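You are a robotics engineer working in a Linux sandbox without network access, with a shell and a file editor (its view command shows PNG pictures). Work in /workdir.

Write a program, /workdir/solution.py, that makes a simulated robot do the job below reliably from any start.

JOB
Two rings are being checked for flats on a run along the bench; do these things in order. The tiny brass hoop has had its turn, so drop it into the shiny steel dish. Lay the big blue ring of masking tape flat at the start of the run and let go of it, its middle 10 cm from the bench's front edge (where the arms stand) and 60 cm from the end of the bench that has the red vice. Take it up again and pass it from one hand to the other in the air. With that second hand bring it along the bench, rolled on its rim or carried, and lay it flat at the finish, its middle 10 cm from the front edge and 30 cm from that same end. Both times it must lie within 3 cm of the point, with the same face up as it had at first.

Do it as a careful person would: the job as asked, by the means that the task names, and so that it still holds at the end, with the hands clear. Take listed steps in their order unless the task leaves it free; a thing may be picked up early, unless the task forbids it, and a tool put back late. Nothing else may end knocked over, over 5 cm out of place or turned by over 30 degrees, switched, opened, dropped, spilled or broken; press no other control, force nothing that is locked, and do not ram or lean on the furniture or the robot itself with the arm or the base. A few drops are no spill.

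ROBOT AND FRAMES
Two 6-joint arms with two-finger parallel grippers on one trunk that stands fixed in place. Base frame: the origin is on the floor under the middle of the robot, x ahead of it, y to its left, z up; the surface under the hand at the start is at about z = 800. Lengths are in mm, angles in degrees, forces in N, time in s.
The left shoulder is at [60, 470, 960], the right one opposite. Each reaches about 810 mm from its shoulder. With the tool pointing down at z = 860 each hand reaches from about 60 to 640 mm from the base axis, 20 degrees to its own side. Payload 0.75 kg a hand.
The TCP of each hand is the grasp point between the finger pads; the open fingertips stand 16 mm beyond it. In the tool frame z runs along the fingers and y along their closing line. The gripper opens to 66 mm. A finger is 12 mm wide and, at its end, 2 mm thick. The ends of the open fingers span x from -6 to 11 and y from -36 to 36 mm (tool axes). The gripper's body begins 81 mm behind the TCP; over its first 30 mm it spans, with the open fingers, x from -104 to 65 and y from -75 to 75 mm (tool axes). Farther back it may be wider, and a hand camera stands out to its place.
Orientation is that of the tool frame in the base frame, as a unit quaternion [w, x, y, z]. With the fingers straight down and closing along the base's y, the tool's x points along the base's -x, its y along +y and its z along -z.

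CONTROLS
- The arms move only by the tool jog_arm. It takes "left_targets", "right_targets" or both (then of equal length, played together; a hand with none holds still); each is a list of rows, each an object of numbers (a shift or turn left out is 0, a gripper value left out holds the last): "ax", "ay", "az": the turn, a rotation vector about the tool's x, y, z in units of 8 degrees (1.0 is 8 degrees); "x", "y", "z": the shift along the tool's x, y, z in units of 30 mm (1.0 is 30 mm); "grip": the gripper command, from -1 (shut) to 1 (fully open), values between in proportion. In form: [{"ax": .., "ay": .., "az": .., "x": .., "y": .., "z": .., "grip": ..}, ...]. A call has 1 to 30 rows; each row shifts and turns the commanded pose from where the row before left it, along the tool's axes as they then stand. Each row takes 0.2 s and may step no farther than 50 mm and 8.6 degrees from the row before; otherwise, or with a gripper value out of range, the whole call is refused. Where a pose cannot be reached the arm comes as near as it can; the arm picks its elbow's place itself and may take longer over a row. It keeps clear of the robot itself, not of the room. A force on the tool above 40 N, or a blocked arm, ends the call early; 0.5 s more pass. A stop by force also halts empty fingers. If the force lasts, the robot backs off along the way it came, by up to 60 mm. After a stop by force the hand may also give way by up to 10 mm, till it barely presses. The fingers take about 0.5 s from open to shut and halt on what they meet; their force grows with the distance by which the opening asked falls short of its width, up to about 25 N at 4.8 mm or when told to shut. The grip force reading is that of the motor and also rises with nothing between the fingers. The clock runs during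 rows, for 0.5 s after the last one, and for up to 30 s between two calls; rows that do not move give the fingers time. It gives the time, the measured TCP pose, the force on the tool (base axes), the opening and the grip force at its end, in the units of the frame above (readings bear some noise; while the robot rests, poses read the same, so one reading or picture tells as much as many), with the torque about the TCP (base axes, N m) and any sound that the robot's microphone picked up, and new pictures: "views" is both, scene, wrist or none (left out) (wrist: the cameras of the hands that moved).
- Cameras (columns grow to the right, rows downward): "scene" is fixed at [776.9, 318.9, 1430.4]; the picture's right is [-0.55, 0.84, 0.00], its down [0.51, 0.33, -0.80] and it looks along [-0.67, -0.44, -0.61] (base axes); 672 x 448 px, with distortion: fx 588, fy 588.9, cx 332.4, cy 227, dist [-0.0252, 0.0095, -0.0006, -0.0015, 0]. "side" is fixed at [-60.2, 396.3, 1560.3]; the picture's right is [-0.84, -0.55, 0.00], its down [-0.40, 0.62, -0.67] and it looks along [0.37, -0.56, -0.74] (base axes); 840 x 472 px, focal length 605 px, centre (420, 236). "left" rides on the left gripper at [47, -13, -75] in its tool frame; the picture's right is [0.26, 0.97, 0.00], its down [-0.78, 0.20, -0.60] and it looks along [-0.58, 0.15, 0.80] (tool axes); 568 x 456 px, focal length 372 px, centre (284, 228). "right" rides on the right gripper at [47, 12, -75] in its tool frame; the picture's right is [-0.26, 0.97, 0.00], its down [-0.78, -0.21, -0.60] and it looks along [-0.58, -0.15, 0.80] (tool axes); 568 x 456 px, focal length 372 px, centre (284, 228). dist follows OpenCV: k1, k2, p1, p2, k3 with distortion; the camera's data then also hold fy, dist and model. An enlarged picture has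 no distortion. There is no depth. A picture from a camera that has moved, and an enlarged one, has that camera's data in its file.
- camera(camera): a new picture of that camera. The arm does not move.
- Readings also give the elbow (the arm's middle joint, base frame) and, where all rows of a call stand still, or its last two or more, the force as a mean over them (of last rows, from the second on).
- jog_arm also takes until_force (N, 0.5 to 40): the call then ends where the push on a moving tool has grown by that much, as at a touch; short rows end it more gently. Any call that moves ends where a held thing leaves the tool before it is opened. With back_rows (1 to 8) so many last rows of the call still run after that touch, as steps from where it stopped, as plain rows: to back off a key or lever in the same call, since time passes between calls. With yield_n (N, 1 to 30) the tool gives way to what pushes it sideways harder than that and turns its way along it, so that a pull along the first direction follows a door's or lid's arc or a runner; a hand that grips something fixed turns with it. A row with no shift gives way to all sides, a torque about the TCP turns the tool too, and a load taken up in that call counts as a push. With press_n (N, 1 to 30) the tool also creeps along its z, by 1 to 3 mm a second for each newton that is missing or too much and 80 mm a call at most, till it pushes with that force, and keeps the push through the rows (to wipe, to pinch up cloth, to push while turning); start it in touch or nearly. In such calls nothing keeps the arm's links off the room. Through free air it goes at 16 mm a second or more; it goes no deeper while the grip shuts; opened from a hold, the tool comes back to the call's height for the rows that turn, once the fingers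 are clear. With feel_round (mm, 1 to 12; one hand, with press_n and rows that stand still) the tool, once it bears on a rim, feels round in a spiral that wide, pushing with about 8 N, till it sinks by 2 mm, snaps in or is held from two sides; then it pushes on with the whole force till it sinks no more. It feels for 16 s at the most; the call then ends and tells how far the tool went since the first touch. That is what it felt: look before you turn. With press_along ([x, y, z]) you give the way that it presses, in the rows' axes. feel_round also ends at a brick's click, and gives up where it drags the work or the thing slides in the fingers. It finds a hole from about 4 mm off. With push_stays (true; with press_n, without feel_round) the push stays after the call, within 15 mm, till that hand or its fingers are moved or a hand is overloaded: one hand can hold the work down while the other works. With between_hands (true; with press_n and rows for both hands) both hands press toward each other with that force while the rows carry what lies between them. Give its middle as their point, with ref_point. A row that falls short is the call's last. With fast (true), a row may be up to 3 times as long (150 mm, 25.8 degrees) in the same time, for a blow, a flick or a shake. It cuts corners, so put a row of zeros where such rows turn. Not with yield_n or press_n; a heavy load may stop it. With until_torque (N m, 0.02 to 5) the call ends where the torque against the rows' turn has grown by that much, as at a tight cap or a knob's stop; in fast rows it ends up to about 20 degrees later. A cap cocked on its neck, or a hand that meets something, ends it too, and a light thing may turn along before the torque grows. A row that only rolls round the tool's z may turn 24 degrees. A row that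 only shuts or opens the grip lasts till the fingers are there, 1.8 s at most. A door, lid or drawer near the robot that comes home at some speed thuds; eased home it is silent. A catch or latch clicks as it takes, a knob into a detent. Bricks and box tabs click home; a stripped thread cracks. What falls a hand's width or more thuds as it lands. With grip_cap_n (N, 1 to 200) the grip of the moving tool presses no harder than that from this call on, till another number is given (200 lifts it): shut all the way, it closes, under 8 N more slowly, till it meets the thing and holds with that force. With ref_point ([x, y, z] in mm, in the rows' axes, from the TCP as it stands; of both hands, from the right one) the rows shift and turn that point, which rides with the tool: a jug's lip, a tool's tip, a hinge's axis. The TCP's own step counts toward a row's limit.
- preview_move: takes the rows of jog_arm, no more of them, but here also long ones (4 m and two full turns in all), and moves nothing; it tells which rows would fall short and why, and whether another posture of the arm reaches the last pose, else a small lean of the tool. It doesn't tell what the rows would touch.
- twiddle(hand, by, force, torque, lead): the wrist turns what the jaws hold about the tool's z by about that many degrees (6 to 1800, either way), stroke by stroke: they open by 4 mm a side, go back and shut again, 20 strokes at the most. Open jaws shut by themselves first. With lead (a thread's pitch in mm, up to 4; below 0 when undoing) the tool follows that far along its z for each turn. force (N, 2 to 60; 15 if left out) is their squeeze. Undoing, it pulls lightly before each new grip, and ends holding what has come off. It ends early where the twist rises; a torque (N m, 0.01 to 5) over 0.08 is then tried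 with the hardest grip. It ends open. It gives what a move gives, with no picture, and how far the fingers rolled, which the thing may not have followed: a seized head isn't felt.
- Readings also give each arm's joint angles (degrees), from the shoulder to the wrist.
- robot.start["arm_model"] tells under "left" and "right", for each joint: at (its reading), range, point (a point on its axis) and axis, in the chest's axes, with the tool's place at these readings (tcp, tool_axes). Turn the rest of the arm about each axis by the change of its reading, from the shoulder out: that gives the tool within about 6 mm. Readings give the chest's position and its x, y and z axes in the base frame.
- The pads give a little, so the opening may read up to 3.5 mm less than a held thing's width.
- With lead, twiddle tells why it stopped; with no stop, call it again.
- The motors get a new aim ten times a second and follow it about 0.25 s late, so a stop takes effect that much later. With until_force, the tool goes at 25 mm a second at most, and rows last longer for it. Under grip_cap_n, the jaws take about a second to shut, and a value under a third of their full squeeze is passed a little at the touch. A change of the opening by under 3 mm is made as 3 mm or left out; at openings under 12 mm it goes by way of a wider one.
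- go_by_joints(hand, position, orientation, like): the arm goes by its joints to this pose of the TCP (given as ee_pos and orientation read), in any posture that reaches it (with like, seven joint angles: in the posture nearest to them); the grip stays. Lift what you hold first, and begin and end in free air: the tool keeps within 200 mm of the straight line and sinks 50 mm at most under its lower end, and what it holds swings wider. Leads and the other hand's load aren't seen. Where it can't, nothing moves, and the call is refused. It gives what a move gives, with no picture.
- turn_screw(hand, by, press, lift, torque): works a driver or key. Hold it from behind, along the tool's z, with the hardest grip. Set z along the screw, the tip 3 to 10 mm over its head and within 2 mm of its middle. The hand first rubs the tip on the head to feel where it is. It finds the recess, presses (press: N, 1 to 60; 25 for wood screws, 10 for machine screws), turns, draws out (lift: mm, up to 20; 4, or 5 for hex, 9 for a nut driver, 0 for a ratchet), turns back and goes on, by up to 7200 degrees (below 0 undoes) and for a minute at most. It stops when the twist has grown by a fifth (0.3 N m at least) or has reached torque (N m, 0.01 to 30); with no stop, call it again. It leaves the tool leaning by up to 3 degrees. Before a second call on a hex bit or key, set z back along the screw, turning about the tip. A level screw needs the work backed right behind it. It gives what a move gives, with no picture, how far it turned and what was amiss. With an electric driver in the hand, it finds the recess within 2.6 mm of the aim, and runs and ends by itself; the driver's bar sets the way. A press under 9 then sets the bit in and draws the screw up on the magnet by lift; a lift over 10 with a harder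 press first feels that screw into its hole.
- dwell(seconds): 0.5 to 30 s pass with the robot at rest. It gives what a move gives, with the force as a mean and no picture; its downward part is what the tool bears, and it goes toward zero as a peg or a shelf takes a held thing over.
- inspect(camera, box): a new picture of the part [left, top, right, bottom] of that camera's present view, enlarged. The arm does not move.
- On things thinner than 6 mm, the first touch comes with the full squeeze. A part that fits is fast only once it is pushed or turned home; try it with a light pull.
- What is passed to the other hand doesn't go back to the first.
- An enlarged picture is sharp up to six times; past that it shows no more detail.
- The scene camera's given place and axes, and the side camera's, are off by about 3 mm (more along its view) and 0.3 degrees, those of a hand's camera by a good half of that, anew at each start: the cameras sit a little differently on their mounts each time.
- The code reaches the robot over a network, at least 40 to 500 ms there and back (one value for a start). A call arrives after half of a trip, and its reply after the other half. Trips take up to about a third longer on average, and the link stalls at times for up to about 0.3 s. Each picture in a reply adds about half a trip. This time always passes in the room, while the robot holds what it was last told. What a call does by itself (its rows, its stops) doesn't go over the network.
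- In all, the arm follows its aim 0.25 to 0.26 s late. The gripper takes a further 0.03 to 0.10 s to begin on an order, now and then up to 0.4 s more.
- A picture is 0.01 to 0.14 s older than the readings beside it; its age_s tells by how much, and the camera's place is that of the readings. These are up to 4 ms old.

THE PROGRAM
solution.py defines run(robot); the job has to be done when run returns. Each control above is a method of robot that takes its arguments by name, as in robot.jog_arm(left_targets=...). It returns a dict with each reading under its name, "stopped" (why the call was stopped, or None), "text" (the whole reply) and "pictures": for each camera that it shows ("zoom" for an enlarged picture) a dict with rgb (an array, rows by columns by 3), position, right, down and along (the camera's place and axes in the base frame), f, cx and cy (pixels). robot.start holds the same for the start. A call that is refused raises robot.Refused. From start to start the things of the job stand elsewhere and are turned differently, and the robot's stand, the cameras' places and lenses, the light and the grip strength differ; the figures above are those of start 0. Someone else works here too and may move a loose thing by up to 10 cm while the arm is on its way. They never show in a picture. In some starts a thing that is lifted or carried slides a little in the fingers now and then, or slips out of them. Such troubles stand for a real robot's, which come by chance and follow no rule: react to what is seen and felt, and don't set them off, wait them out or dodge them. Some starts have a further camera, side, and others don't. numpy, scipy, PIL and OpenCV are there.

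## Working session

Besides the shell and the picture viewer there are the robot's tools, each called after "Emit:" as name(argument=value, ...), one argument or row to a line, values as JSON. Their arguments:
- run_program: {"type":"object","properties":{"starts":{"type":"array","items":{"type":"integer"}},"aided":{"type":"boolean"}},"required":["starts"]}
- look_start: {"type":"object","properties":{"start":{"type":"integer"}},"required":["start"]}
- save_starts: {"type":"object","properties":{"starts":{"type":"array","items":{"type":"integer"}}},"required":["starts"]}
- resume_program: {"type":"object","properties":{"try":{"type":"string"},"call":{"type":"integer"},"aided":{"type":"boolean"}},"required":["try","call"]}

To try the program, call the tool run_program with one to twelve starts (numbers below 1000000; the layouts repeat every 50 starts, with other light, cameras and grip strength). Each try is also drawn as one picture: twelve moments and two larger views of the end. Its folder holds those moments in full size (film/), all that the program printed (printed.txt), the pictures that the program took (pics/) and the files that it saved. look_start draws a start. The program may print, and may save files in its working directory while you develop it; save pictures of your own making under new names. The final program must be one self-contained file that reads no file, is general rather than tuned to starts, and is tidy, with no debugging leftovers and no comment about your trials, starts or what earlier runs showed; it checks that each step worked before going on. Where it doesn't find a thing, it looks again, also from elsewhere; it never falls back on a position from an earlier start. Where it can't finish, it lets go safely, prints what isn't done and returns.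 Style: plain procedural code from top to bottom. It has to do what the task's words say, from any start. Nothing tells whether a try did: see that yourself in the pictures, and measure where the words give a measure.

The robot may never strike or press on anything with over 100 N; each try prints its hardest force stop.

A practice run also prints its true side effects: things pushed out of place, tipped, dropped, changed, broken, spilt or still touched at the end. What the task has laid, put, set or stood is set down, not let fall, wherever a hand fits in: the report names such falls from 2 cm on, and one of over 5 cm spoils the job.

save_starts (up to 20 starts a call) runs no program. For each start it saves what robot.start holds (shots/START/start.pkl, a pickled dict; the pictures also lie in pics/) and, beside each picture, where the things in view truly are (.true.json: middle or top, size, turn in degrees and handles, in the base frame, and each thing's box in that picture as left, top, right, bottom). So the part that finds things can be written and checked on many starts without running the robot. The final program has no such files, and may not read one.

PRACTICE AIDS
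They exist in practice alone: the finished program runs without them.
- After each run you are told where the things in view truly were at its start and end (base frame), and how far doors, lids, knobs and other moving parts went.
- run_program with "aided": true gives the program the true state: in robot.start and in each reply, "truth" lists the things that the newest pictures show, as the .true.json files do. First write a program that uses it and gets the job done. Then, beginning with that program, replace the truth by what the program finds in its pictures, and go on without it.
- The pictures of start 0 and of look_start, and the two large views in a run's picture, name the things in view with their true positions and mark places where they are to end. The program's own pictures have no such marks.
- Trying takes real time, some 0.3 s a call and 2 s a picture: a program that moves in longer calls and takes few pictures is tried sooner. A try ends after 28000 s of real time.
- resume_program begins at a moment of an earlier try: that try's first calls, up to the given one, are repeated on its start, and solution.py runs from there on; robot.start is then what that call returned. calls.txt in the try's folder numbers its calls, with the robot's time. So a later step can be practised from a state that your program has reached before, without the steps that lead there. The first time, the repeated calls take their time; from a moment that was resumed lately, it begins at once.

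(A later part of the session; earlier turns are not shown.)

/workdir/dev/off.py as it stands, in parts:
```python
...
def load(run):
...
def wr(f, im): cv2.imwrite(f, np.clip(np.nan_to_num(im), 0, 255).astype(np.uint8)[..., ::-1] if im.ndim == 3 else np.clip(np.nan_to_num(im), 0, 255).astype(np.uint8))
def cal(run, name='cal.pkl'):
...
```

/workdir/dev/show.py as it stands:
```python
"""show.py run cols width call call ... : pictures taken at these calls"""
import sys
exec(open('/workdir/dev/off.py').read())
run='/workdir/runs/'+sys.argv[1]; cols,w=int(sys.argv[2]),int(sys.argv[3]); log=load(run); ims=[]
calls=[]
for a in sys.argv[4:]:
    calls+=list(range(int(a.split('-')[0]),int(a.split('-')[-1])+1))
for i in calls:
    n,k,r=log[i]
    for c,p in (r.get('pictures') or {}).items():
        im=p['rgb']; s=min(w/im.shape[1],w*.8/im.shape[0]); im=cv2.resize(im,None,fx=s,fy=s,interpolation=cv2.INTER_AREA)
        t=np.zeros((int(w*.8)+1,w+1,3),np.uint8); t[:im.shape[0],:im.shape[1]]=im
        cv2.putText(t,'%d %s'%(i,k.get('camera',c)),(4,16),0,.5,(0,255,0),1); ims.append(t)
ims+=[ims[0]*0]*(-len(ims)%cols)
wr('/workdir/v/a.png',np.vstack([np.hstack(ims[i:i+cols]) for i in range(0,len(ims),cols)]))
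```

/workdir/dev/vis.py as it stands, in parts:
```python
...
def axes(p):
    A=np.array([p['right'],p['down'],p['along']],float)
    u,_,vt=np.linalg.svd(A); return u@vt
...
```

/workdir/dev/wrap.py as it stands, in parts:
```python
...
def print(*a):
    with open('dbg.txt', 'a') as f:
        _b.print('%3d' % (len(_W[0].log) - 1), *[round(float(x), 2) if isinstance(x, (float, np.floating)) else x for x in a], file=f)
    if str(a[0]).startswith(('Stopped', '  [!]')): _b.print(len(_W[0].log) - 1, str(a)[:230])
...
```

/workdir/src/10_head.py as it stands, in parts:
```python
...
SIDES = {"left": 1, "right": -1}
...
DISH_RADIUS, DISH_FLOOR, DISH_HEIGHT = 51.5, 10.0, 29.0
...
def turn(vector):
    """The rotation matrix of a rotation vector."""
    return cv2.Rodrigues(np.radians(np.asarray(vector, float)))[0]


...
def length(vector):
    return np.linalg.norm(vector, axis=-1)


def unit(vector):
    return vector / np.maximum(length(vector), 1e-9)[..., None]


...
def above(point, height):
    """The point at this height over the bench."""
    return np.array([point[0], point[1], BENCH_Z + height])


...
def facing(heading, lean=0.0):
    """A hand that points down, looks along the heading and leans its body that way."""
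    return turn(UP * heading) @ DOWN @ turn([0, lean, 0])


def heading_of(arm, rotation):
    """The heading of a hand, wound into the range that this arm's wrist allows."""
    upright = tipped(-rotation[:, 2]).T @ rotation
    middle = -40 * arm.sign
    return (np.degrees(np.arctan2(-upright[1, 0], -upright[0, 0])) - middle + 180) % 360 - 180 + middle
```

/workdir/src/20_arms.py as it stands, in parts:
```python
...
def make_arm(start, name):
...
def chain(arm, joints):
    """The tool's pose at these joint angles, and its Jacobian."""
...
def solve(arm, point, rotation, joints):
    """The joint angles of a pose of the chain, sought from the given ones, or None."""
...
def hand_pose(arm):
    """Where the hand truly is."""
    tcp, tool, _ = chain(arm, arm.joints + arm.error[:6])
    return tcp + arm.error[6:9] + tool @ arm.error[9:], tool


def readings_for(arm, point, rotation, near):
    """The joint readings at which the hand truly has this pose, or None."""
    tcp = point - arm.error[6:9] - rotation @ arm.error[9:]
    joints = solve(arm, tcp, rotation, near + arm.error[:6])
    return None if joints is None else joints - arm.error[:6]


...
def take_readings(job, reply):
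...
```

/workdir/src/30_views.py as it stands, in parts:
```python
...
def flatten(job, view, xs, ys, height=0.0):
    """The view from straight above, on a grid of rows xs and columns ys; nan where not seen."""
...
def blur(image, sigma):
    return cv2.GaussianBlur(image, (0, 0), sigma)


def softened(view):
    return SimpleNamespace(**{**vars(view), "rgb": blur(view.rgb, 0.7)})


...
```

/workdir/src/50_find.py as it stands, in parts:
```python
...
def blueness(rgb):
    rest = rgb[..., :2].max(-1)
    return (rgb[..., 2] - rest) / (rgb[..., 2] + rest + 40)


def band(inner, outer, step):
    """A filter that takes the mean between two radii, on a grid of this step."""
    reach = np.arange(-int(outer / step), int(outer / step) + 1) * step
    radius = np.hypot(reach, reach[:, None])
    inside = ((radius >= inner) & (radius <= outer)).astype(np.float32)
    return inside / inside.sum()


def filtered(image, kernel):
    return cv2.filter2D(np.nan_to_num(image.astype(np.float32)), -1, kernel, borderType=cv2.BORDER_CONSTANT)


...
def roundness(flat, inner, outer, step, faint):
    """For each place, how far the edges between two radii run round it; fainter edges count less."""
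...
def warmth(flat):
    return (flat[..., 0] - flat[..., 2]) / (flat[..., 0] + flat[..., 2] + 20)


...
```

```bash
cd /workdir; grep -v -E " held | way " runs/011_start10/dbg.txt | cut -c1-130 | head -120; grep -E "Stopped|Done" runs/011_start10/dbg.txt
```

```text
 27 vice 4932.0 9864
 31 corner [242.  447.1 800. ] [-0. -1.  0.] [array([-0.8, -0.3, -0.1,  4.3, -3.2,  1. , -8.9,  4.8,  0.6, -0.4, -0.1,  0.6]), arr
 31 find dish 3.05 [488.9 -36.1 800. ]
 31 find roll 9.96 [ 450.7 -191.2  800. ]
 31 find hoop 1.79 [314.6 -58.8 800. ]
 31 Done: finding the bench and the things.
 31 pinch right 0 0 1.23
 36 find hoop 0.57 [314.1 -58.1 800. ]
 40 find hoop 0.52 [314.4 -58.1 800. ]
 41 touch [-0.7 -0.2 -0.4]
 42 opening 12.0
 46 find dish 0.03 [489.9 -36.6 800. ]
 52 find dish 0.05 [ 443.7 -183.3  800. ]
 55 find dish 0.4 [488.6 -38.5 800. ]
 57 find dish 0.68 [488.2 -36.4 800. ]
 57 find dish 0.68 [488.2 -36.4 800. ]
 59 find dish 1.15 [488.4 -36.5 800. ]
 68 find dish 0.04 [489.4 -36.7 800. ]
 74 find dish 0.05 [ 443.7 -183.3  800. ]
 77 find dish 0.43 [488.4 -38.6 800. ]
 79 find dish 0.68 [488.1 -36.3 800. ]
 79 find dish 0.68 [488.1 -36.3 800. ]
 81 find dish 1.15 [487.8 -36.2 800. ]
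 91 find dish 0.03 [484.  -38.1 800. ]
 97 find dish 0.05 [ 443.8 -183.3  800. ]
100 find dish 0.42 [488.8 -38.9 800. ]
102 find dish 0.65 [488.4 -38.8 800. ]
102 find dish 0.65 [488.4 -38.8 800. ]
104 find dish 1.11 [487.9 -36.  800. ]
113 find dish 0.05 [490.  -36.2 800. ]
119 find dish 0.06 [ 443.8 -183.4  800. ]
122 find dish 0.42 [488.5 -38.5 800. ]
124 find dish 0.69 [488.3 -36.7 800. ]
124 find dish 0.69 [488.3 -36.7 800. ]
126 find dish 1.18 [488.2 -36.5 800. ]
127   [!] stopped in row 22 (right hand): the force on the tool passed its limit at 46 N (the readings are from after the stop) (h
128   [!] None ['right hand out of reach, approached as far as the arm can: row 8 (row 8: the arm would meet the other arm; short 
130   [!] None ['right hand out of reach, approached as far as the arm can: row 3 (row 3: the arm would meet the other arm; short 
142 find dish 0.66 [489.1 -35.8 800. ]
142 find hoop in dish 0.0 [431.6 -93.3 800. ]
145 find dish 0.59 [489.5 -36.4 800. ]
145 find hoop in dish 0.0 [432.  -93.9 800. ]
148 find dish 0.56 [489.5 -36.5 800. ]
148 find hoop in dish 0.0 [432. -94. 800.]
150 find hoop 0.0 [ 153.2 -132.3  800. ]
155 find hoop 0.61 [ 752.9 -115.8  800. ]
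158 find hoop 0.61 [ 752.9 -115.8  800. ]
166 find hoop 0.61 [ 752.9 -115.8  800. ]
171 find hoop 0.61 [ 752.9 -115.8  800. ]
173 find hoop 0.61 [ 752.9 -115.8  800. ]
181 find hoop 0.81 [ 303.6 -129.9  800. ]
181 pinch right 0 0 1.23
186 find hoop 0.53 [ 302.7 -129.7  800. ]
189 find hoop 0.0 [ 282.7 -149.7  800. ]
192 find hoop 0.41 [344.7 -62.9 800. ]
192 pinch right 0 0 1.25
196 find hoop 0.6 [345.4 -62.5 800. ]
202 find hoop 0.52 [345.2 -62.5 800. ]
203 touch [-0.1 -0.2 -0.5]
204 opening 12.0
212 find dish 0.03 [520.7  77.1 800. ]
218 find dish 0.12 [ 734.7 -194.8  800. ]
221 find dish 0.39 [488.8 -38.3 800. ]
223 find dish 0.5 [488.3 -35.2 800. ]
223 find dish 0.5 [488.3 -35.2 800. ]
225 find dish 1.06 [488.5 -36.1 800. ]
238 find dish 0.03 [483.5 -38.1 800. ]
244 find dish 0.13 [ 431.5 -246.8  800. ]
247 find dish 0.42 [489.3 -38.8 800. ]
249 find dish 0.57 [488.3 -34.9 800. ]
249 find dish 0.57 [488.3 -34.9 800. ]
251 find dish 1.09 [488.3 -36.  800. ]
265 find dish 0.04 [490.4 -36.7 800. ]
271 find dish 0.09 [ 709. -195.  800.]
274 find dish 0.43 [488.9 -38.4 800. ]
276 find dish 0.52 [488.9 -38.1 800. ]
276 find dish 0.52 [488.9 -38.1 800. ]
278 find dish 1.07 [488.2 -36.6 800. ]
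292 find dish 0.03 [489.2 -37.1 800. ]
298 find dish 0.14 [ 735.4 -195.2  800. ]
301 find dish 0.44 [489.3 -38.7 800. ]
303 find dish 0.56 [488.2 -35.  800. ]
303 find dish 0.56 [488.2 -35.  800. ]
305 find dish 1.1 [488.3 -36.4 800. ]
306   [!] stopped in row 23 (right hand): the force on the tool passed its limit at 51 N (the readings are from after the stop) (h
307   [!] stopped in row 8 (right hand): the force on the tool passed its limit at 40 N (the readings are from after the stop) (ha
308   [!] None ['heard: thud']
309   [!] None ['right hand out of reach, approached as far as the arm can: row 2 (row 2: the arm would meet the other arm; short 
319 find dish 1.0 [490.1 -36.7 800. ]
319 find hoop in dish 0.0 [509.4 -62.9 800. ]
322 find dish 0.92 [489.4 -36.6 800. ]
322 find hoop in dish 0.0 [485.3 -69.5 800. ]
325 find dish 1.01 [490.2 -36.7 800. ]
325 find hoop in dish 0.0 [509.5 -62.9 800. ]
327 find hoop 0.01 [241.4 -83.9 800. ]
333 find hoop 0.62 [ 752.9 -115.7  800. ]
337 find hoop 0.62 [ 752.9 -115.7  800. ]
346 find hoop 0.62 [ 752.9 -115.7  800. ]
355 find hoop 0.62 [ 752.9 -115.7  800. ]
361 find hoop 0.62 [ 752.9 -115.7  800. ]
369 find hoop 0.96 [ 327.2 -115.7  800. ]
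369 pinch right 0 0 1.23
374 find hoop 0.55 [ 325.9 -115.2  800. ]
378 find hoop 0.54 [ 326.1 -115.4  800. ]
379 touch [-0.4 -0.2 -0.8]
380 opening 11.8
387 find dish 0.05 [483.7 -38.6 800. ]
393 find dish 0.18 [ 310.  -416.9  800. ]
400 find dish 0.61 [489.6 -37.5 800. ]
406 find dish 0.61 [489.6 -37.5 800. ]
406 find dish 0.61 [489.6 -37.5 800. ]
409 find dish 0.9 [488.7 -37.1 800. ]
423 find dish 0.02 [489.7 -36.2 800. ]
429 find dish 0.18 [ 312.5 -425.6  800. ]
436 find dish 0.61 [490.  -37.4 800. ]
440 find dish 0.61 [490.  -37.3 800. ]
440 find dish 0.61 [490.  -37.3 800. ]
443 find dish 0.91 [484.6 -37.6 800. ]
457 find dish 0.11 [489.7 -37.1 800. ]
463 find dish 0.12 [ 306.9 -393.9  800. ]
 31 Done: finding the bench and the things.
496 Done: dropping the hoop into the dish.
530 Done: laying the roll at the start.
663 Done: passing the roll from hand to hand.
683 Done: laying the roll at the finish.
690 Done: the last check.
```

View /workdir/runs/011_start10/film.png

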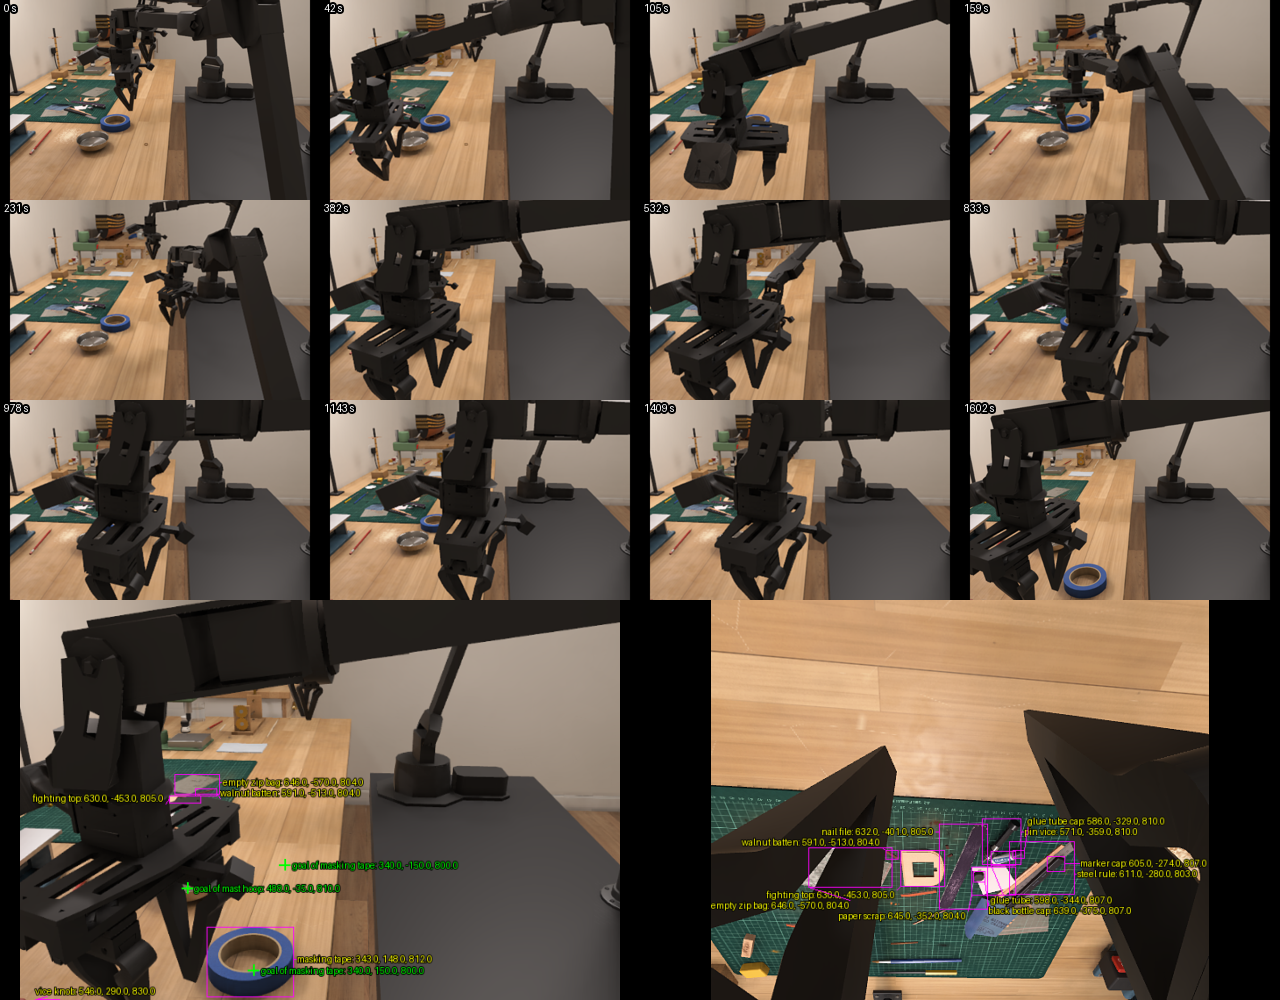

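```bash
cd /workdir; grep -v -E " way " runs/011_start10/dbg.txt | awk '$1>=484' | cut -c1-105 | head -60; python dev/show.py 011_start10 4 330 45-46 67-68 541-556; python - <<'E'
import pickle,numpy as np
np.set_printoptions(precision=2,suppress=True)
for n in range(20):
    s=pickle.load(open(f'/workdir/shots/{n}/start.pkl','rb'))
    print(n,*[(np.round(s['pictures'][c]['position']).astype(int).tolist()) for c in ('scene','side')])
print(s['arm_model']['left']['range'], s['arm_model']['left']['point'])
E
```

```text
489 find dish 0.35 [489.8 -37.3 800. ]
496 find dish 0.96 [489.4 -36.2 800. ]
496 find hoop in dish 0.43 [478.1 -43.7 800. ]
496 Done: dropping the hoop into the dish.
496 take right 15 0 1 0.0
502 find roll 0.58 [ 450.8 -192.6  800. ]
507 find roll 0.51 [ 450.5 -192.4  800. ]
511 held 15.4 (array([ 1.2, -1.4,  2. ]), array([ 0.8,  0.2, -0. ]))
513 find dish 0.3 [489.5 -35.9 800. ]
513 lay [ 341.5 -153.   800. ] 14.72 0.0
518 held 15.4 (array([ 0.5,  0.8, -1.3]), array([-0. ,  0.6,  0. ]))
520 find dish 0.28 [490.2 -38.  800. ]
525 held 15.4 (array([-0.4, -0.8,  1.6]), array([ 1.2, -0.2, -0. ]))
526 down [-0.   1.7  0.2]
530 find roll 0.65 [ 341.6 -151.4  800. ]
530 lies 1.86 [0. 0. 1.]
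530 Done: laying the roll at the start.
530 take right -90 35.0 -1 0.32
536 find roll 2.19 [ 341.3 -151.8  800. ]
540 find roll 0.98 [ 341.6 -151.7  800. ]
544 held 18.8 (array([-1.2,  0.7,  1.3]), array([-0.5,  4.3, -0.4]))
544 meet [ 341.5 -133.   800. ] 90 0.31
547 held 18.8 (array([-0.2, -0.2, -0.1]), array([0.2, 0. , 0.1]))
555 held 18.8 (array([ 0.4,  0.1, -0. ]), array([-0.3,  0.5, -0.2]))
565 find dish 0.03 [592.4 -26.2 800. ]
565 lay [ 341.5 -153.   800. ] -90.12 0.05
568 held 18.8 (array([-0.3,  0.4,  0.1]), array([0. , 0.1, 0. ]))
570 find dish 0.03 [592.3 -26.2 800. ]
575 held 18.8 (array([ 0.3, -0.1,  0.1]), array([ 0.2, -0. ,  0.1]))
576 down [2.5 1.6 0.4]
580 find roll 2.22 [ 344.1 -151.9  800. ]
580 take right -90 35.0 -1 0.05
584 find roll 2.31 [ 344.  -151.8  800. ]
589 find roll 1.0 [ 344.5 -151.8  800. ]
593 held 19.0 (array([-0.2, -0.1, -2.9]), array([ 3.5, -1.4,  2.5]))
593 meet [ 341.5 -133.   800. ] 90 0.4
597 held 19.0 (array([-1.3,  0.9,  4. ]), array([-4.5,  5.1, -2.9]))
604 held 19.0 (array([-0.1, -0. ,  0.1]), array([-0.1,  0.4, -0.1]))
607   [!] None ['left hand out of reach, approached as far as the arm can: row 2 (row 2: joint 6 at its e
609 find dish 0.56 [489.8 -36.4 800. ]
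609 lay [ 341.5 -153.   800. ] -89.85 0.04
612 held 18.8 (array([-0.2, -0.1, -0.2]), array([ 0.2, -0. ,  0.1]))
614 find dish 0.56 [489.6 -36.1 800. ]
617 held 18.8 (array([-0.1,  0.1, -0.1]), array([-0.2,  0.1, -0.1]))
618 down [2.7 1.7 0.6]
622 find roll 6.04 [ 344.2 -150.6  800. ]
622 take right -90 35.0 -1 0.05
626 find roll 6.67 [ 344.3 -150.6  800. ]
630 find roll 4.69 [ 344.4 -150.5  800. ]
635 held 18.8 (array([-1.4,  0.8,  1.1]), array([-0.9,  5.2, -0.6]))
635 meet [ 341.5 -133.   800. ] 90 0.3
638 held 18.8 (array([ 0.2, -0.2,  0.2]), array([0.2, 0.1, 0.1]))
642 held 18.8 (array([0.1, 0. , 0.1]), array([-0.2,  0.2, -0.1]))
651 held 18.8 (array([0.2, 0.2, 0.1]), array([-0.1,  0.2, -0.1]))
657 taker 19.0 18.8
663 held 18.8 (array([-0.6,  0.1,  1.7]), array([-0.1,  0.5, -0.1]))
663 Done: passing the roll from hand to hand.
665 find dish 0.61 [488.2 -36.5 800. ]
665 lay [341.8 147.  800. ] 74.74 0.1
671 held 18.8 (array([-2.1,  1. ,  2.8]), array([-0.5, -1.2, -0.3]))
0 [777, 319, 1430] [-60, 396, 1560]
1 [2, 350, 1594] [712, 585, 1202]
2 [-316, -412, 1484] [593, 451, 1528]
3 [312, 699, 1282] [1009, 235, 1282]
4 [511, 576, 1439] [947, -45, 1430]
5 [158, 755, 1169] [850, 112, 1443]
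6 [-348, -438, 1394] [924, -198, 1394]
7 [807, -178, 1540] [-77, 357, 1540]
8 [-179, -374, 1548] [745, 128, 1579]
9 [1000, -140, 1417] [499, -672, 1417]
10 [210, 710, 1255] [826, 231, 1509]
11 [944, 34, 1490] [485, 582, 1486]
12 [895, -256, 1458] [507, 496, 1516]
13 [837, -34, 1575] [323, 262, 1738]
14 [999, -119, 1478] [235, -174, 1802]
15 [590, 521, 1456] [838, -428, 1456]
16 [1021, 17, 1376] [335, -630, 1446]
17 [-196, -450, 1530] [763, 201, 1530]
18 [895, -623, 1098] [318, -831, 1281]
19 [763, 292, 1545] [-178, -331, 1545]
[[-175.0, 175.0], [-104.0, 70.0], [0.0, 0.0], [2.0, 178.0], [-175.0, 175.0], [-105.0, 126.0], [-175.0, 175.0]] [[60.0, 470.0, -48.1], [60.0, 470.0, 0.0], [60.0, 470.0, 0.0], [166.1, 327.0, 248.7], [285.3, 166.5, 252.5], [344.9, 86.2, 254.4], [344.0, 87.2, 149.6]]
```

View /workdir/v/a.png

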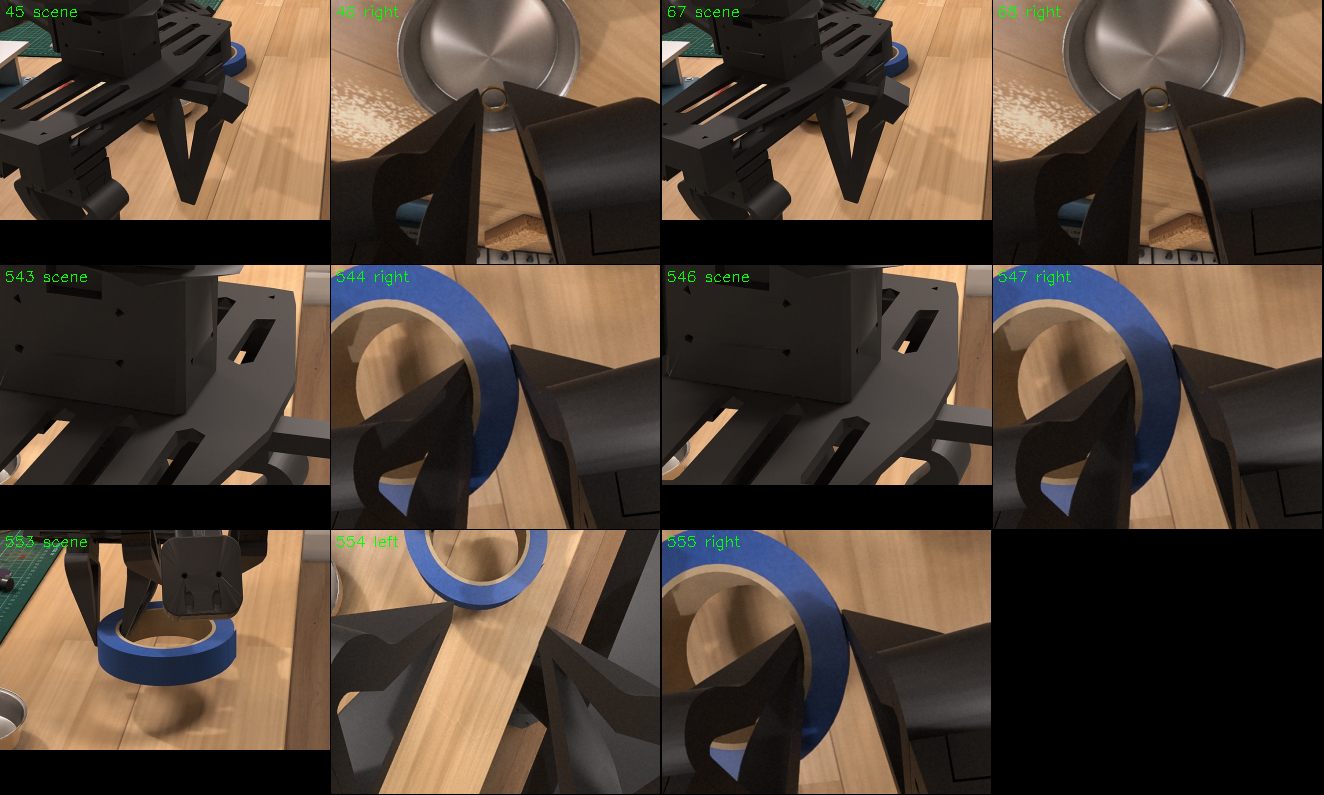

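```bash
cd /workdir; cat > /tmp/x.py <<'E'
exec(open('/workdir/dev/off.py').read())
job,V,T=cal('/workdir/runs/011_start10')
for i in list(range(548,560))+list(range(598,609))+list(range(639,658)):
    n,k,r=job.log[i]
    if 'left_ee_pos' not in r or 'left_targets' not in k: continue
    take_readings(job,r)
    h='left'
    p,R=hand_pose(job.arms[h])
    print(i,len(k[h+'_targets']),p,R[:,2],round(heading_of(job.arms[h],R)),r[h+'_wrist_force'],r[h+'_joint angles'])
print(job.log[607][2]['text'][-300:])
v=[v for v in V if v.call==46][0]
d=np.array([488.9,-36.1]); step=1.5
xs,ys=(np.arange(d[k]-90,d[k]+90,step) for k in (0,1))
flat=blur(flatten(job,softened(v),xs,ys,DISH_HEIGHT),0.6)
disc, around = band(0, DISH_RADIUS - 3, step), band(DISH_RADIUS + 3, DISH_RADIUS + 12, step)
lit = (flat[..., 0] > 60) & (blueness(flat) < 0.08)
inside, outside = (filtered(lit * warmth(flat), part) / np.maximum(filtered(lit, part), 0.3) for part in (disc, around))
ro=roundness(flat, DISH_RADIUS - 1.5, DISH_RADIUS + 1.5, step, 0.05)
print(inside[60,60],outside[60,60],filtered(lit,disc)[60,60],filtered(lit,around)[60,60],ro[55:66,55:66].max(),ro.max())
im=cv2.resize(np.nan_to_num(flat),None,fx=4,fy=4); cv2.circle(im,(240,240),int(51.5/1.5*4),(0,255,0),1); wr('/workdir/v/a.png',im)
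E
python /tmp/x.py
```

```text
548 4 [ 256.3  459.9 1037.5] [ 0.  0. -1.] -10 [-6.6, 2.6, -4.9] [5.1, -30.4, 0.0, 122.9, -4.5, 88.9, -7.0]
549 30 [304.4  20.8 968.8] [ 0.1 -0.5 -0.9] 91 [-6.8, 11.3, -0.3] [58.3, 15.9, 0.0, 92.1, 8.3, 47.5, 140.6]
550 10 [323.6 -38.1 956.8] [ 0.1 -0.5 -0.8] 103 [-7.9, 15.3, -0.8] [59.7, 25.9, 0.0, 80.4, 9.8, 44.9, 152.8]
551 9 [312.4 -45.2 950.8] [ 0.1 -0.5 -0.8] 100 [-4.4, 8.4, 1.3] [60.5, 27.2, 0.0, 79.1, 11.5, 46.6, 150.5]
552 8 [307.7 -49.2 948.5] [ 0.1 -0.5 -0.8] 100 [-7.7, 14.8, -1.6] [60.7, 27.9, 0.0, 78.5, 13.0, 47.0, 149.1]
556 13 [306.8 -80.9 894.7] [ 0.1 -0.5 -0.8] 99 [-8.0, 16.2, 0.7] [62.2, 37.3, 0.0, 72.7, 14.1, 44.3, 148.5]
557 10 [328.1  -6.7 939.5] [ 0.2 -0.4 -0.9] 109 [8.3, -12.4, -3.1] [58.7, 24.5, 0.0, 84.0, 4.7, 47.5, 160.6]
558 30 [ 247.1  429.4 1042.7] [ 0. -0. -1.] 3 [2.4, -2.2, -7.7] [13.3, -31.7, 0.0, 122.8, -3.6, 89.7, 14.9]
559 9 [ 239.8  470.3 1051.5] [ 0.  0. -1.] -8 [1.8, -1.6, -6.8] [2.9, -33.4, 0.0, 122.1, -5.0, 93.3, -6.9]
598 30 [313.   -5.  963.4] [ 0.1 -0.5 -0.9] 95 [-6.7, 11.9, -0.5] [58.9, 20.3, 0.0, 87.1, 9.0, 46.2, 144.8]
599 8 [322.8 -39.8 955.8] [ 0.1 -0.6 -0.8] 102 [-7.1, 14.1, -1.2] [59.8, 26.0, 0.0, 80.6, 10.0, 44.2, 152.2]
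600 8 [310.2 -47.5 949.7] [ 0.1 -0.5 -0.8] 100 [-7.7, 14.0, -1.8] [60.7, 27.4, 0.0, 79.2, 12.1, 46.0, 149.9]
601 8 [306.8 -49.5 949.1] [ 0.1 -0.5 -0.8] 99 [-9.0, 15.2, -2.4] [60.8, 27.9, 0.0, 78.4, 13.0, 47.1, 149.0]
605 14 [312.  -77.2 885.9] [ 0.2 -0.4 -0.9] 96 [-8.2, 18.0, 0.3] [64.8, 39.8, 0.0, 67.5, -1.1, 50.4, 156.9]
606 10 [327.2  -9.4 929. ] [ 0.2 -0.3 -0.9] 107 [10.2, -17.2, -1.7] [61.9, 29.0, 0.0, 76.7, -7.0, 56.8, 168.5]
607 30 [334.2  16.3 927.6] [ 0.2 -0.3 -0.9] 114 [9.0, -16.2, -1.8] [60.5, 26.3, 0.0, 81.2, -8.9, 56.4, 175.1]
639 12 [290.8 -68.6 970.5] [ 0.  -0.6 -0.8] 89 [-8.4, 15.6, -0.3] [61.3, 28.6, 0.0, 74.2, 19.2, 50.4, 136.9]
643 13 [297.7 -96.5 908.7] [ 0.  -0.6 -0.8] 89 [-8.6, 17.9, -1.0] [62.9, 38.0, 0.0, 69.5, 17.3, 45.9, 138.4]
644 4 [292.9 -93.1 906.4] [-0.  -0.6 -0.8] 90 [-0.8, -0.4, 2.6] [62.9, 38.0, 0.0, 69.5, 17.8, 47.6, 138.6]
645 4 [294.2 -97.5 907.8] [ 0.  -0.6 -0.8] 90 [0.4, -1.0, 5.4] [62.9, 38.1, 0.0, 69.5, 18.8, 46.3, 137.8]
646 4 [293.9 -94.3 911. ] [ 0.  -0.6 -0.8] 89 [5.3, -11.2, -6.0] [62.9, 37.6, 0.0, 69.5, 17.7, 47.3, 138.2]
647 4 [294.  -93.8 903.3] [ 0.  -0.6 -0.8] 90 [-3.9, 5.3, 3.4] [62.8, 38.0, 0.0, 70.2, 18.2, 46.3, 138.8]
648 4 [296.5 -99.9 913.1] [ 0.  -0.6 -0.8] 90 [-3.9, 8.3, -5.1] [62.9, 38.1, 0.0, 68.7, 18.2, 46.4, 138.6]
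652 11 [ 294.2 -124.6  857.8] [ 0.  -0.6 -0.8] 90 [-7.5, 18.4, 1.9] [64.5, 47.3, 0.0, 62.0, 17.0, 44.7, 139.9]
653 4 [ 293.5 -125.2  858.2] [ 0.  -0.6 -0.8] 90 [-9.5, 18.4, 0.9] [64.5, 47.3, 0.0, 61.9, 17.3, 44.8, 140.3]
654 4 [ 295.9 -126.1  861.1] [ 0.  -0.6 -0.8] 90 [-9.9, 19.9, 2.3] [64.3, 47.6, 0.0, 60.9, 17.0, 45.5, 140.2]
655 4 [ 294.5 -128.1  861.2] [ 0.  -0.6 -0.8] 90 [8.2, -14.9, -5.7] [64.5, 47.6, 0.0, 61.1, 17.2, 45.0, 140.2]
656 4 [ 294.  -126.4  861.1] [ 0.  -0.6 -0.8] 90 [11.6, -23.1, -3.5] [64.5, 47.2, 0.0, 61.8, 17.5, 44.7, 139.8]
657 4 [ 294.5 -125.9  861.7] [ 0.  -0.6 -0.8] 90 [4.4, -12.3, 0.0] [64.4, 47.1, 0.0, 61.9, 17.7, 44.6, 139.5]
24.0
right_joint angles: [33.2, 19.1, 0.0, 112.3, 56.8, 34.3, 86.2]
right_elbow: [189.0, -384.9, 1224.3]
left joints allow a turn about the tool's z of: [350.0, 0.0]
chest position: [0.1, 0.1, 960.1]
chest axes: [[1.0, 0.0, 0.0], [0.0, 1.0, 0.0], [0.0, 0.0, 1.0]]
stops so far: 3, the hardest at 51 N
0.10651319 0.26913887 0.67758566 0.44121623 0.24096356 0.24797857
```

View /workdir/v/a.png

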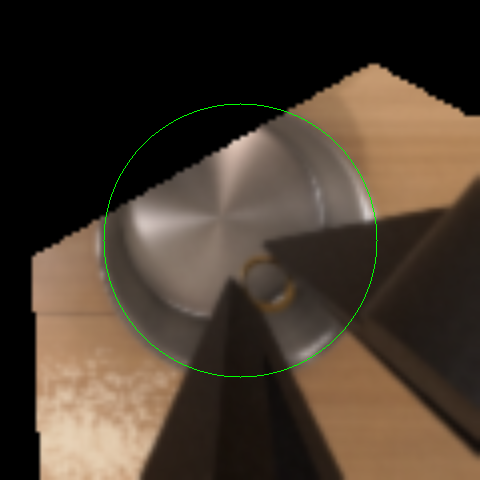

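```bash
cd /workdir; cat > dev/sync.py <<'E'
exec(open('/workdir/dev/off.py').read())
np.set_printoptions(precision=2)
for run in ('009_start4','010_start7','010_start67','011_start16','010_start16','011_start10'):
  for both in (0,1):
    log=pickle.load(open('/workdir/runs/'+run+'/log.pkl','rb'))
    st=log[0][2]; job=SimpleNamespace(arms={n:make_arm(st,n) for n in SIDES}); take_readings(job,st)
    cmd={n:a.joints for n,a in job.arms.items()}; seg=0; O={}
    for i,(n,k,r) in enumerate(log):
        if n!='jog_arm': continue
        h='left' if 'left_targets' in k else 'right'; a=job.arms[h]
        for row in k[h+'_targets']:
            p,R=a.aim
            a.aim=(p+R@np.array([row.get(c,0) for c in 'xyz'])*30,R@turn(np.array([row.get(c,0) for c in ('ax','ay','az')])*8))
        take_readings(job,r)
        if r['stopped'] or 'out of reach' in r['text']:
            a.aim=chain(a,a.joints)[:2]; seg=1; stopped=h
            if both and r['stopped']:
                for b in job.arms.values(): b.aim=chain(b,b.joints)[:2]
            continue
        q=solve(a,*a.aim,a.joints)
        if q is not None and r[h+'_ee_pos'][2]>835: O.setdefault((h,seg),[]).append(q-a.joints)
    o='left' if stopped=='right' and run!='011_start10' or run=='011_start10' else 'right'
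    print(run,'both' if both else 'one ',o,*['%s +- %s'%(np.mean(O[o,s],0),np.std(O[o,s],0)) for s in ((0,1) if not both else (1,)) if (o,s) in O])
log=pickle.load(open('/workdir/runs/011_start10/log.pkl','rb'))
for i in (127,128,306,309): print(i,[l for l in log[i][2]['text'].split('\n') if 'reach' in l or 'stopped' in l])
E
python dev/sync.py; grep -l go_by_joints runs/*/calls.txt
```

```text
009_start4 one  left [ 0.19 -0.14  0.03 -0.4  -0.15  0.18] +- [0.26 1.09 0.3  0.46 0.23 0.49] [ 0.26 -1.06  0.35 -0.9  -0.52  0.17] +- [0.27 0.68 0.48 0.27 0.44 0.57]
009_start4 both left [ 0.07 -0.59 -0.13  0.72 -0.05 -0.19] +- [0.14 0.62 0.36 0.41 0.34 0.59]
010_start7 one  left [ 0.18 -0.25 -0.02 -0.26 -0.05  0.24] +- [0.24 1.06 0.41 0.4  0.33 0.33] [ 0.36 -1.28  1.03 -0.08 -0.47 -0.04] +- [0.23 0.69 0.47 0.41 0.47 0.28]
010_start7 both left [ 0.04 -0.83 -0.03  0.75 -0.19 -0.29] +- [0.13 0.69 0.44 0.38 0.3  0.36]
010_start67 one  left [ 0.25  0.08 -0.24 -0.5   0.1   0.3 ] +- [0.32 0.76 0.52 0.54 0.24 0.49] [ 0.21 -0.5  -0.46 -0.93  0.11  0.41] +- [0.25 0.68 0.61 0.27 0.44 0.4 ]
010_start67 both left [-0.03 -0.4  -0.3   0.78  0.01 -0.38] +- [0.2  0.57 0.45 0.45 0.3  0.33]
011_start16 one  left [ 0.34  0.11 -0.41 -0.5   0.21  0.52] +- [0.35 0.76 0.41 0.56 0.2  0.48] [ 0.16 -0.91 -0.69 -1.24  0.16  0.54] +- [0.28 0.91 0.47 0.25 0.32 0.42]
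011_start16 both left [ 0.03 -0.57 -0.25  0.63 -0.13 -0.22] +- [0.2  0.75 0.36 0.31 0.25 0.32]
010_start16 one  right [ 0.2  -0.39 -0.36 -0.39  0.14  0.38] +- [0.29 0.94 0.33 0.49 0.26 0.37]
010_start16 both right
011_start10 one  left [ 0.13 -0.02 -0.   -0.24 -0.01  0.11] +- [0.23 0.87 0.71 0.54 0.47 0.42] [ 2.97  9.18 -8.46  0.9  -0.92 -7.66] +- [1.48 6.41 5.32 2.25 4.35 4.22]
011_start10 both left [ 0.74  0.71 -0.49 -0.71  0.18  0.73] +- [0.83 0.77 0.64 0.75 0.64 0.86]
127 ['right hand out of reach, approached as far as the arm can: row 21 (row 21: the arm would meet the other arm; short by 4.0 mm and 0.0 degrees)', 'stopped in row 22 (right hand): the force on the tool passed its limit at 46 N (the readings are from after the stop) (hand on the other arm); the commanded pose is now the measured one']
128 ['right hand out of reach, approached as far as the arm can: row 8 (row 8: the arm would meet the other arm; short by 3.0 mm and 0.0 degrees)']
306 ['right hand out of reach, approached as far as the arm can: row 23 (row 23: the arm would meet the other arm; short by 13.0 mm and 1.0 degrees)', 'stopped in row 23 (right hand): the force on the tool passed its limit at 51 N (the readings are from after the stop) (hand on the other arm); the commanded pose is now the measured one']
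309 ['right hand out of reach, approached as far as the arm can: row 2 (row 2: the arm would meet the other arm; short by 4.0 mm and 0.0 degrees)']
```

```bash
cd /workdir; cat > /tmp/x.py <<'E'
exec(open('/workdir/dev/off.py').read())
np.set_printoptions(precision=2)
for run,cuts in (('009_start1',(60,)),('009_start5',(70,)),('011_start13',(60,)),('011_start10',(127,306,310,607))):
    log=pickle.load(open('/workdir/runs/'+run+'/log.pkl','rb'))
    st=log[0][2]; job=SimpleNamespace(arms={n:make_arm(st,n) for n in SIDES}); take_readings(job,st)
    O={}
    for i,(n,k,r) in enumerate(log):
        if n!='jog_arm': continue
        h='left' if 'left_targets' in k else 'right'; a=job.arms[h]
        for row in k[h+'_targets']:
            p,R=a.aim
            a.aim=(p+R@np.array([row.get(c,0) for c in 'xyz'])*30,R@turn(np.array([row.get(c,0) for c in ('ax','ay','az')])*8))
        take_readings(job,r)
        if r['stopped'] or 'out of reach' in r['text']:
            a.aim=chain(a,a.joints)[:2]
            if r['stopped']:
                for b in job.arms.values(): b.aim=chain(b,b.joints)[:2]
            continue
        q=solve(a,*a.aim,a.joints)
        if q is not None and r[h+'_ee_pos'][2]>835: O.setdefault((h,int(np.searchsorted(cuts,i))),[]).append(q-a.joints)
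    for k in sorted(O):
        if run=='011_start10' or k==('left',1): print(run,k,len(O[k]),np.mean(O[k],0),np.std(O[k],0))
E
python /tmp/x.py
```

```text
009_start1 ('left', 1) 23 [ 0.19 -0.59 -0.35  0.    0.05  0.18] [0.26 0.96 0.44 0.65 0.31 0.47]
009_start5 ('left', 1) 21 [ 0.18 -0.23 -0.3  -0.19  0.18  0.25] [0.31 0.71 0.47 0.69 0.35 0.47]
011_start13 ('left', 1) 19 [ 0.11 -0.73 -0.    0.1   0.15  0.13] [0.31 0.92 0.51 0.65 0.32 0.62]
011_start10 ('left', 0) 33 [ 0.13 -0.02 -0.   -0.24 -0.01  0.11] [0.23 0.87 0.71 0.54 0.47 0.42]
011_start10 ('left', 1) 56 [ 0.49  0.99 -0.38 -0.9  -0.27  0.56] [0.57 0.74 0.51 0.65 0.3  0.68]
011_start10 ('left', 2) 1 [ 1.52  0.22 -1.37 -1.3   0.92  1.92] [0. 0. 0. 0. 0. 0.]
011_start10 ('left', 3) 102 [ 0.93  0.49 -0.73 -0.81  0.6   0.95] [0.94 0.63 0.53 0.62 0.43 0.89]
011_start10 ('left', 4) 19 [ 0.4   1.03  0.53  0.39 -0.79 -0.08] [0.36 1.13 0.34 0.73 0.27 0.57]
011_start10 ('right', 0) 35 [ 0.21 -0.57 -0.03 -0.36 -0.01  0.17] [0.27 0.88 0.45 0.44 0.37 0.45]
011_start10 ('right', 1) 52 [-0.4   0.62  1.93 -1.65 -0.2   0.94] [0.92 1.09 1.35 1.27 0.97 1.19]
011_start10 ('right', 2) 1 [0. 0. 0. 0. 0. 0.] [0. 0. 0. 0. 0. 0.]
011_start10 ('right', 3) 70 [ 0.24  0.61  0.97 -0.77 -0.67  0.59] [0.6  1.09 0.75 0.77 0.52 0.75]
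011_start10 ('right', 4) 15 [ 0.37  0.72  0.33 -1.22 -0.54  0.86] [0.78 0.99 0.42 0.74 0.33 0.81]
```

```bash
cd /workdir
cat > /tmp/x.py <<'E'
exec(open('/workdir/dev/off.py').read())
S=[pickle.load(open(f'/workdir/shots/{n}/start.pkl','rb')) for n in range(20)]
arms={n:make_arm(S[0],n) for n in SIDES}
print(arms['left'].points, arms['left'].tcp)
def balls(arm,point,rot):
    out=point-arm.points[1]; az=np.degrees(np.arctan2(out[1],out[0]))
    q=readings_for(arm,point,rot,np.array([-arm.sign*az,0,110,0,70,arm.sign*(heading_of(arm,rot)-az)]))
    if q is None: return None,None
    rotation, shift = np.eye(3), np.zeros(3); P=[]
    for k in range(6):
        P.append(rotation @ arm.points[k] + shift); rotation = rotation @ turn(arm.axes[k] * (q[k] - arm.zero[k])); shift = P[k] - rotation @ arm.points[k]
    P=np.array([P[1],P[2],P[4],point])
    return np.r_[np.linspace(P[0],P[1],8),np.linspace(P[1],P[2],8),np.linspace(P[2],P[3],6)],q
rad=np.r_[[35]*8,[45]*8,50,50,70,90,70,35]
G=np.array([above((x,y),0) for x in range(220,560,30) for y in range(-340,240,30)])
cands=[(330,440,220,-20),(0,250,220,-90),(80,250,220,-80),(330,440,450,-20),(450,420,220,-10),(200,440,220,-20)]
for n,s in enumerate(S):
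    line=[]
    for c in ('scene','side'):
        o=np.array(s['pictures'][c]['position'])
        for h,arm in arms.items():
            row=[]
            for x,y,z,hd in cands:
                B,q=balls(arm,above((x,y*arm.sign),z),facing(hd*arm.sign))
                if n==0 and c=='scene' and h=='left': print((x,y,z),q)
                u=unit(G-o); t=np.clip((B-o)@u.T,0,None)
                d=length(B[:,None]-o-t[...,None]*u)
                row.append(int(100*(d<rad[:,None]).any(0).mean()))
            if row[0]>2: line.append('%s %s %s %s'%(c,o.astype(int),h,row))
    if line: print(n,line)
E
python /tmp/x.py
```

```text
[[  60.1  470.1  912. ]
 [  60.1  470.1  960. ]
 [ 146.5  360.6 1232.2]
 [ 270.2  203.7 1241.4]
 [ 332.1  125.3 1246. ]
 [ 331.1  126.4 1141.3]] [ 330.4  127.5 1046.3]
(330, 440, 220) [  6.4 -15.9 114.6  -0.   81.4 -13.7]
(0, 250, 220) [105.3 -24.3 121.7   0.   82.7  15.2]
(80, 250, 220) [ 84.8 -25.8 122.7   0.   83.1   4.8]
(330, 440, 450) [  6.4  -4.4  56.1  -0.  128.4 -13.7]
(450, 420, 220) [ 7.3  6.8 89.1 -0.  84.1 -2.7]
(200, 440, 220) [ 12.1 -42.1 132.6  -0.   89.5  -7.9]
3 ['scene [ 312  698 1282] left [98, 0, 0, 0, 28, 7]']
4 ['scene [ 511  575 1438] left [3, 0, 0, 0, 41, 0]']
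5 ['scene [ 158  755 1169] left [25, 0, 0, 0, 0, 62]']
9 ['side [ 499 -672 1417] right [19, 0, 0, 0, 87, 0]']
10 ['scene [ 210  709 1254] left [70, 0, 0, 0, 0, 62]']
11 ['side [ 484  582 1485] left [4, 0, 0, 2, 33, 0]']
16 ['side [ 335 -629 1445] right [58, 0, 0, 67, 73, 3]']
18 ['side [ 318 -830 1281] right [65, 0, 0, 0, 25, 4]']
```

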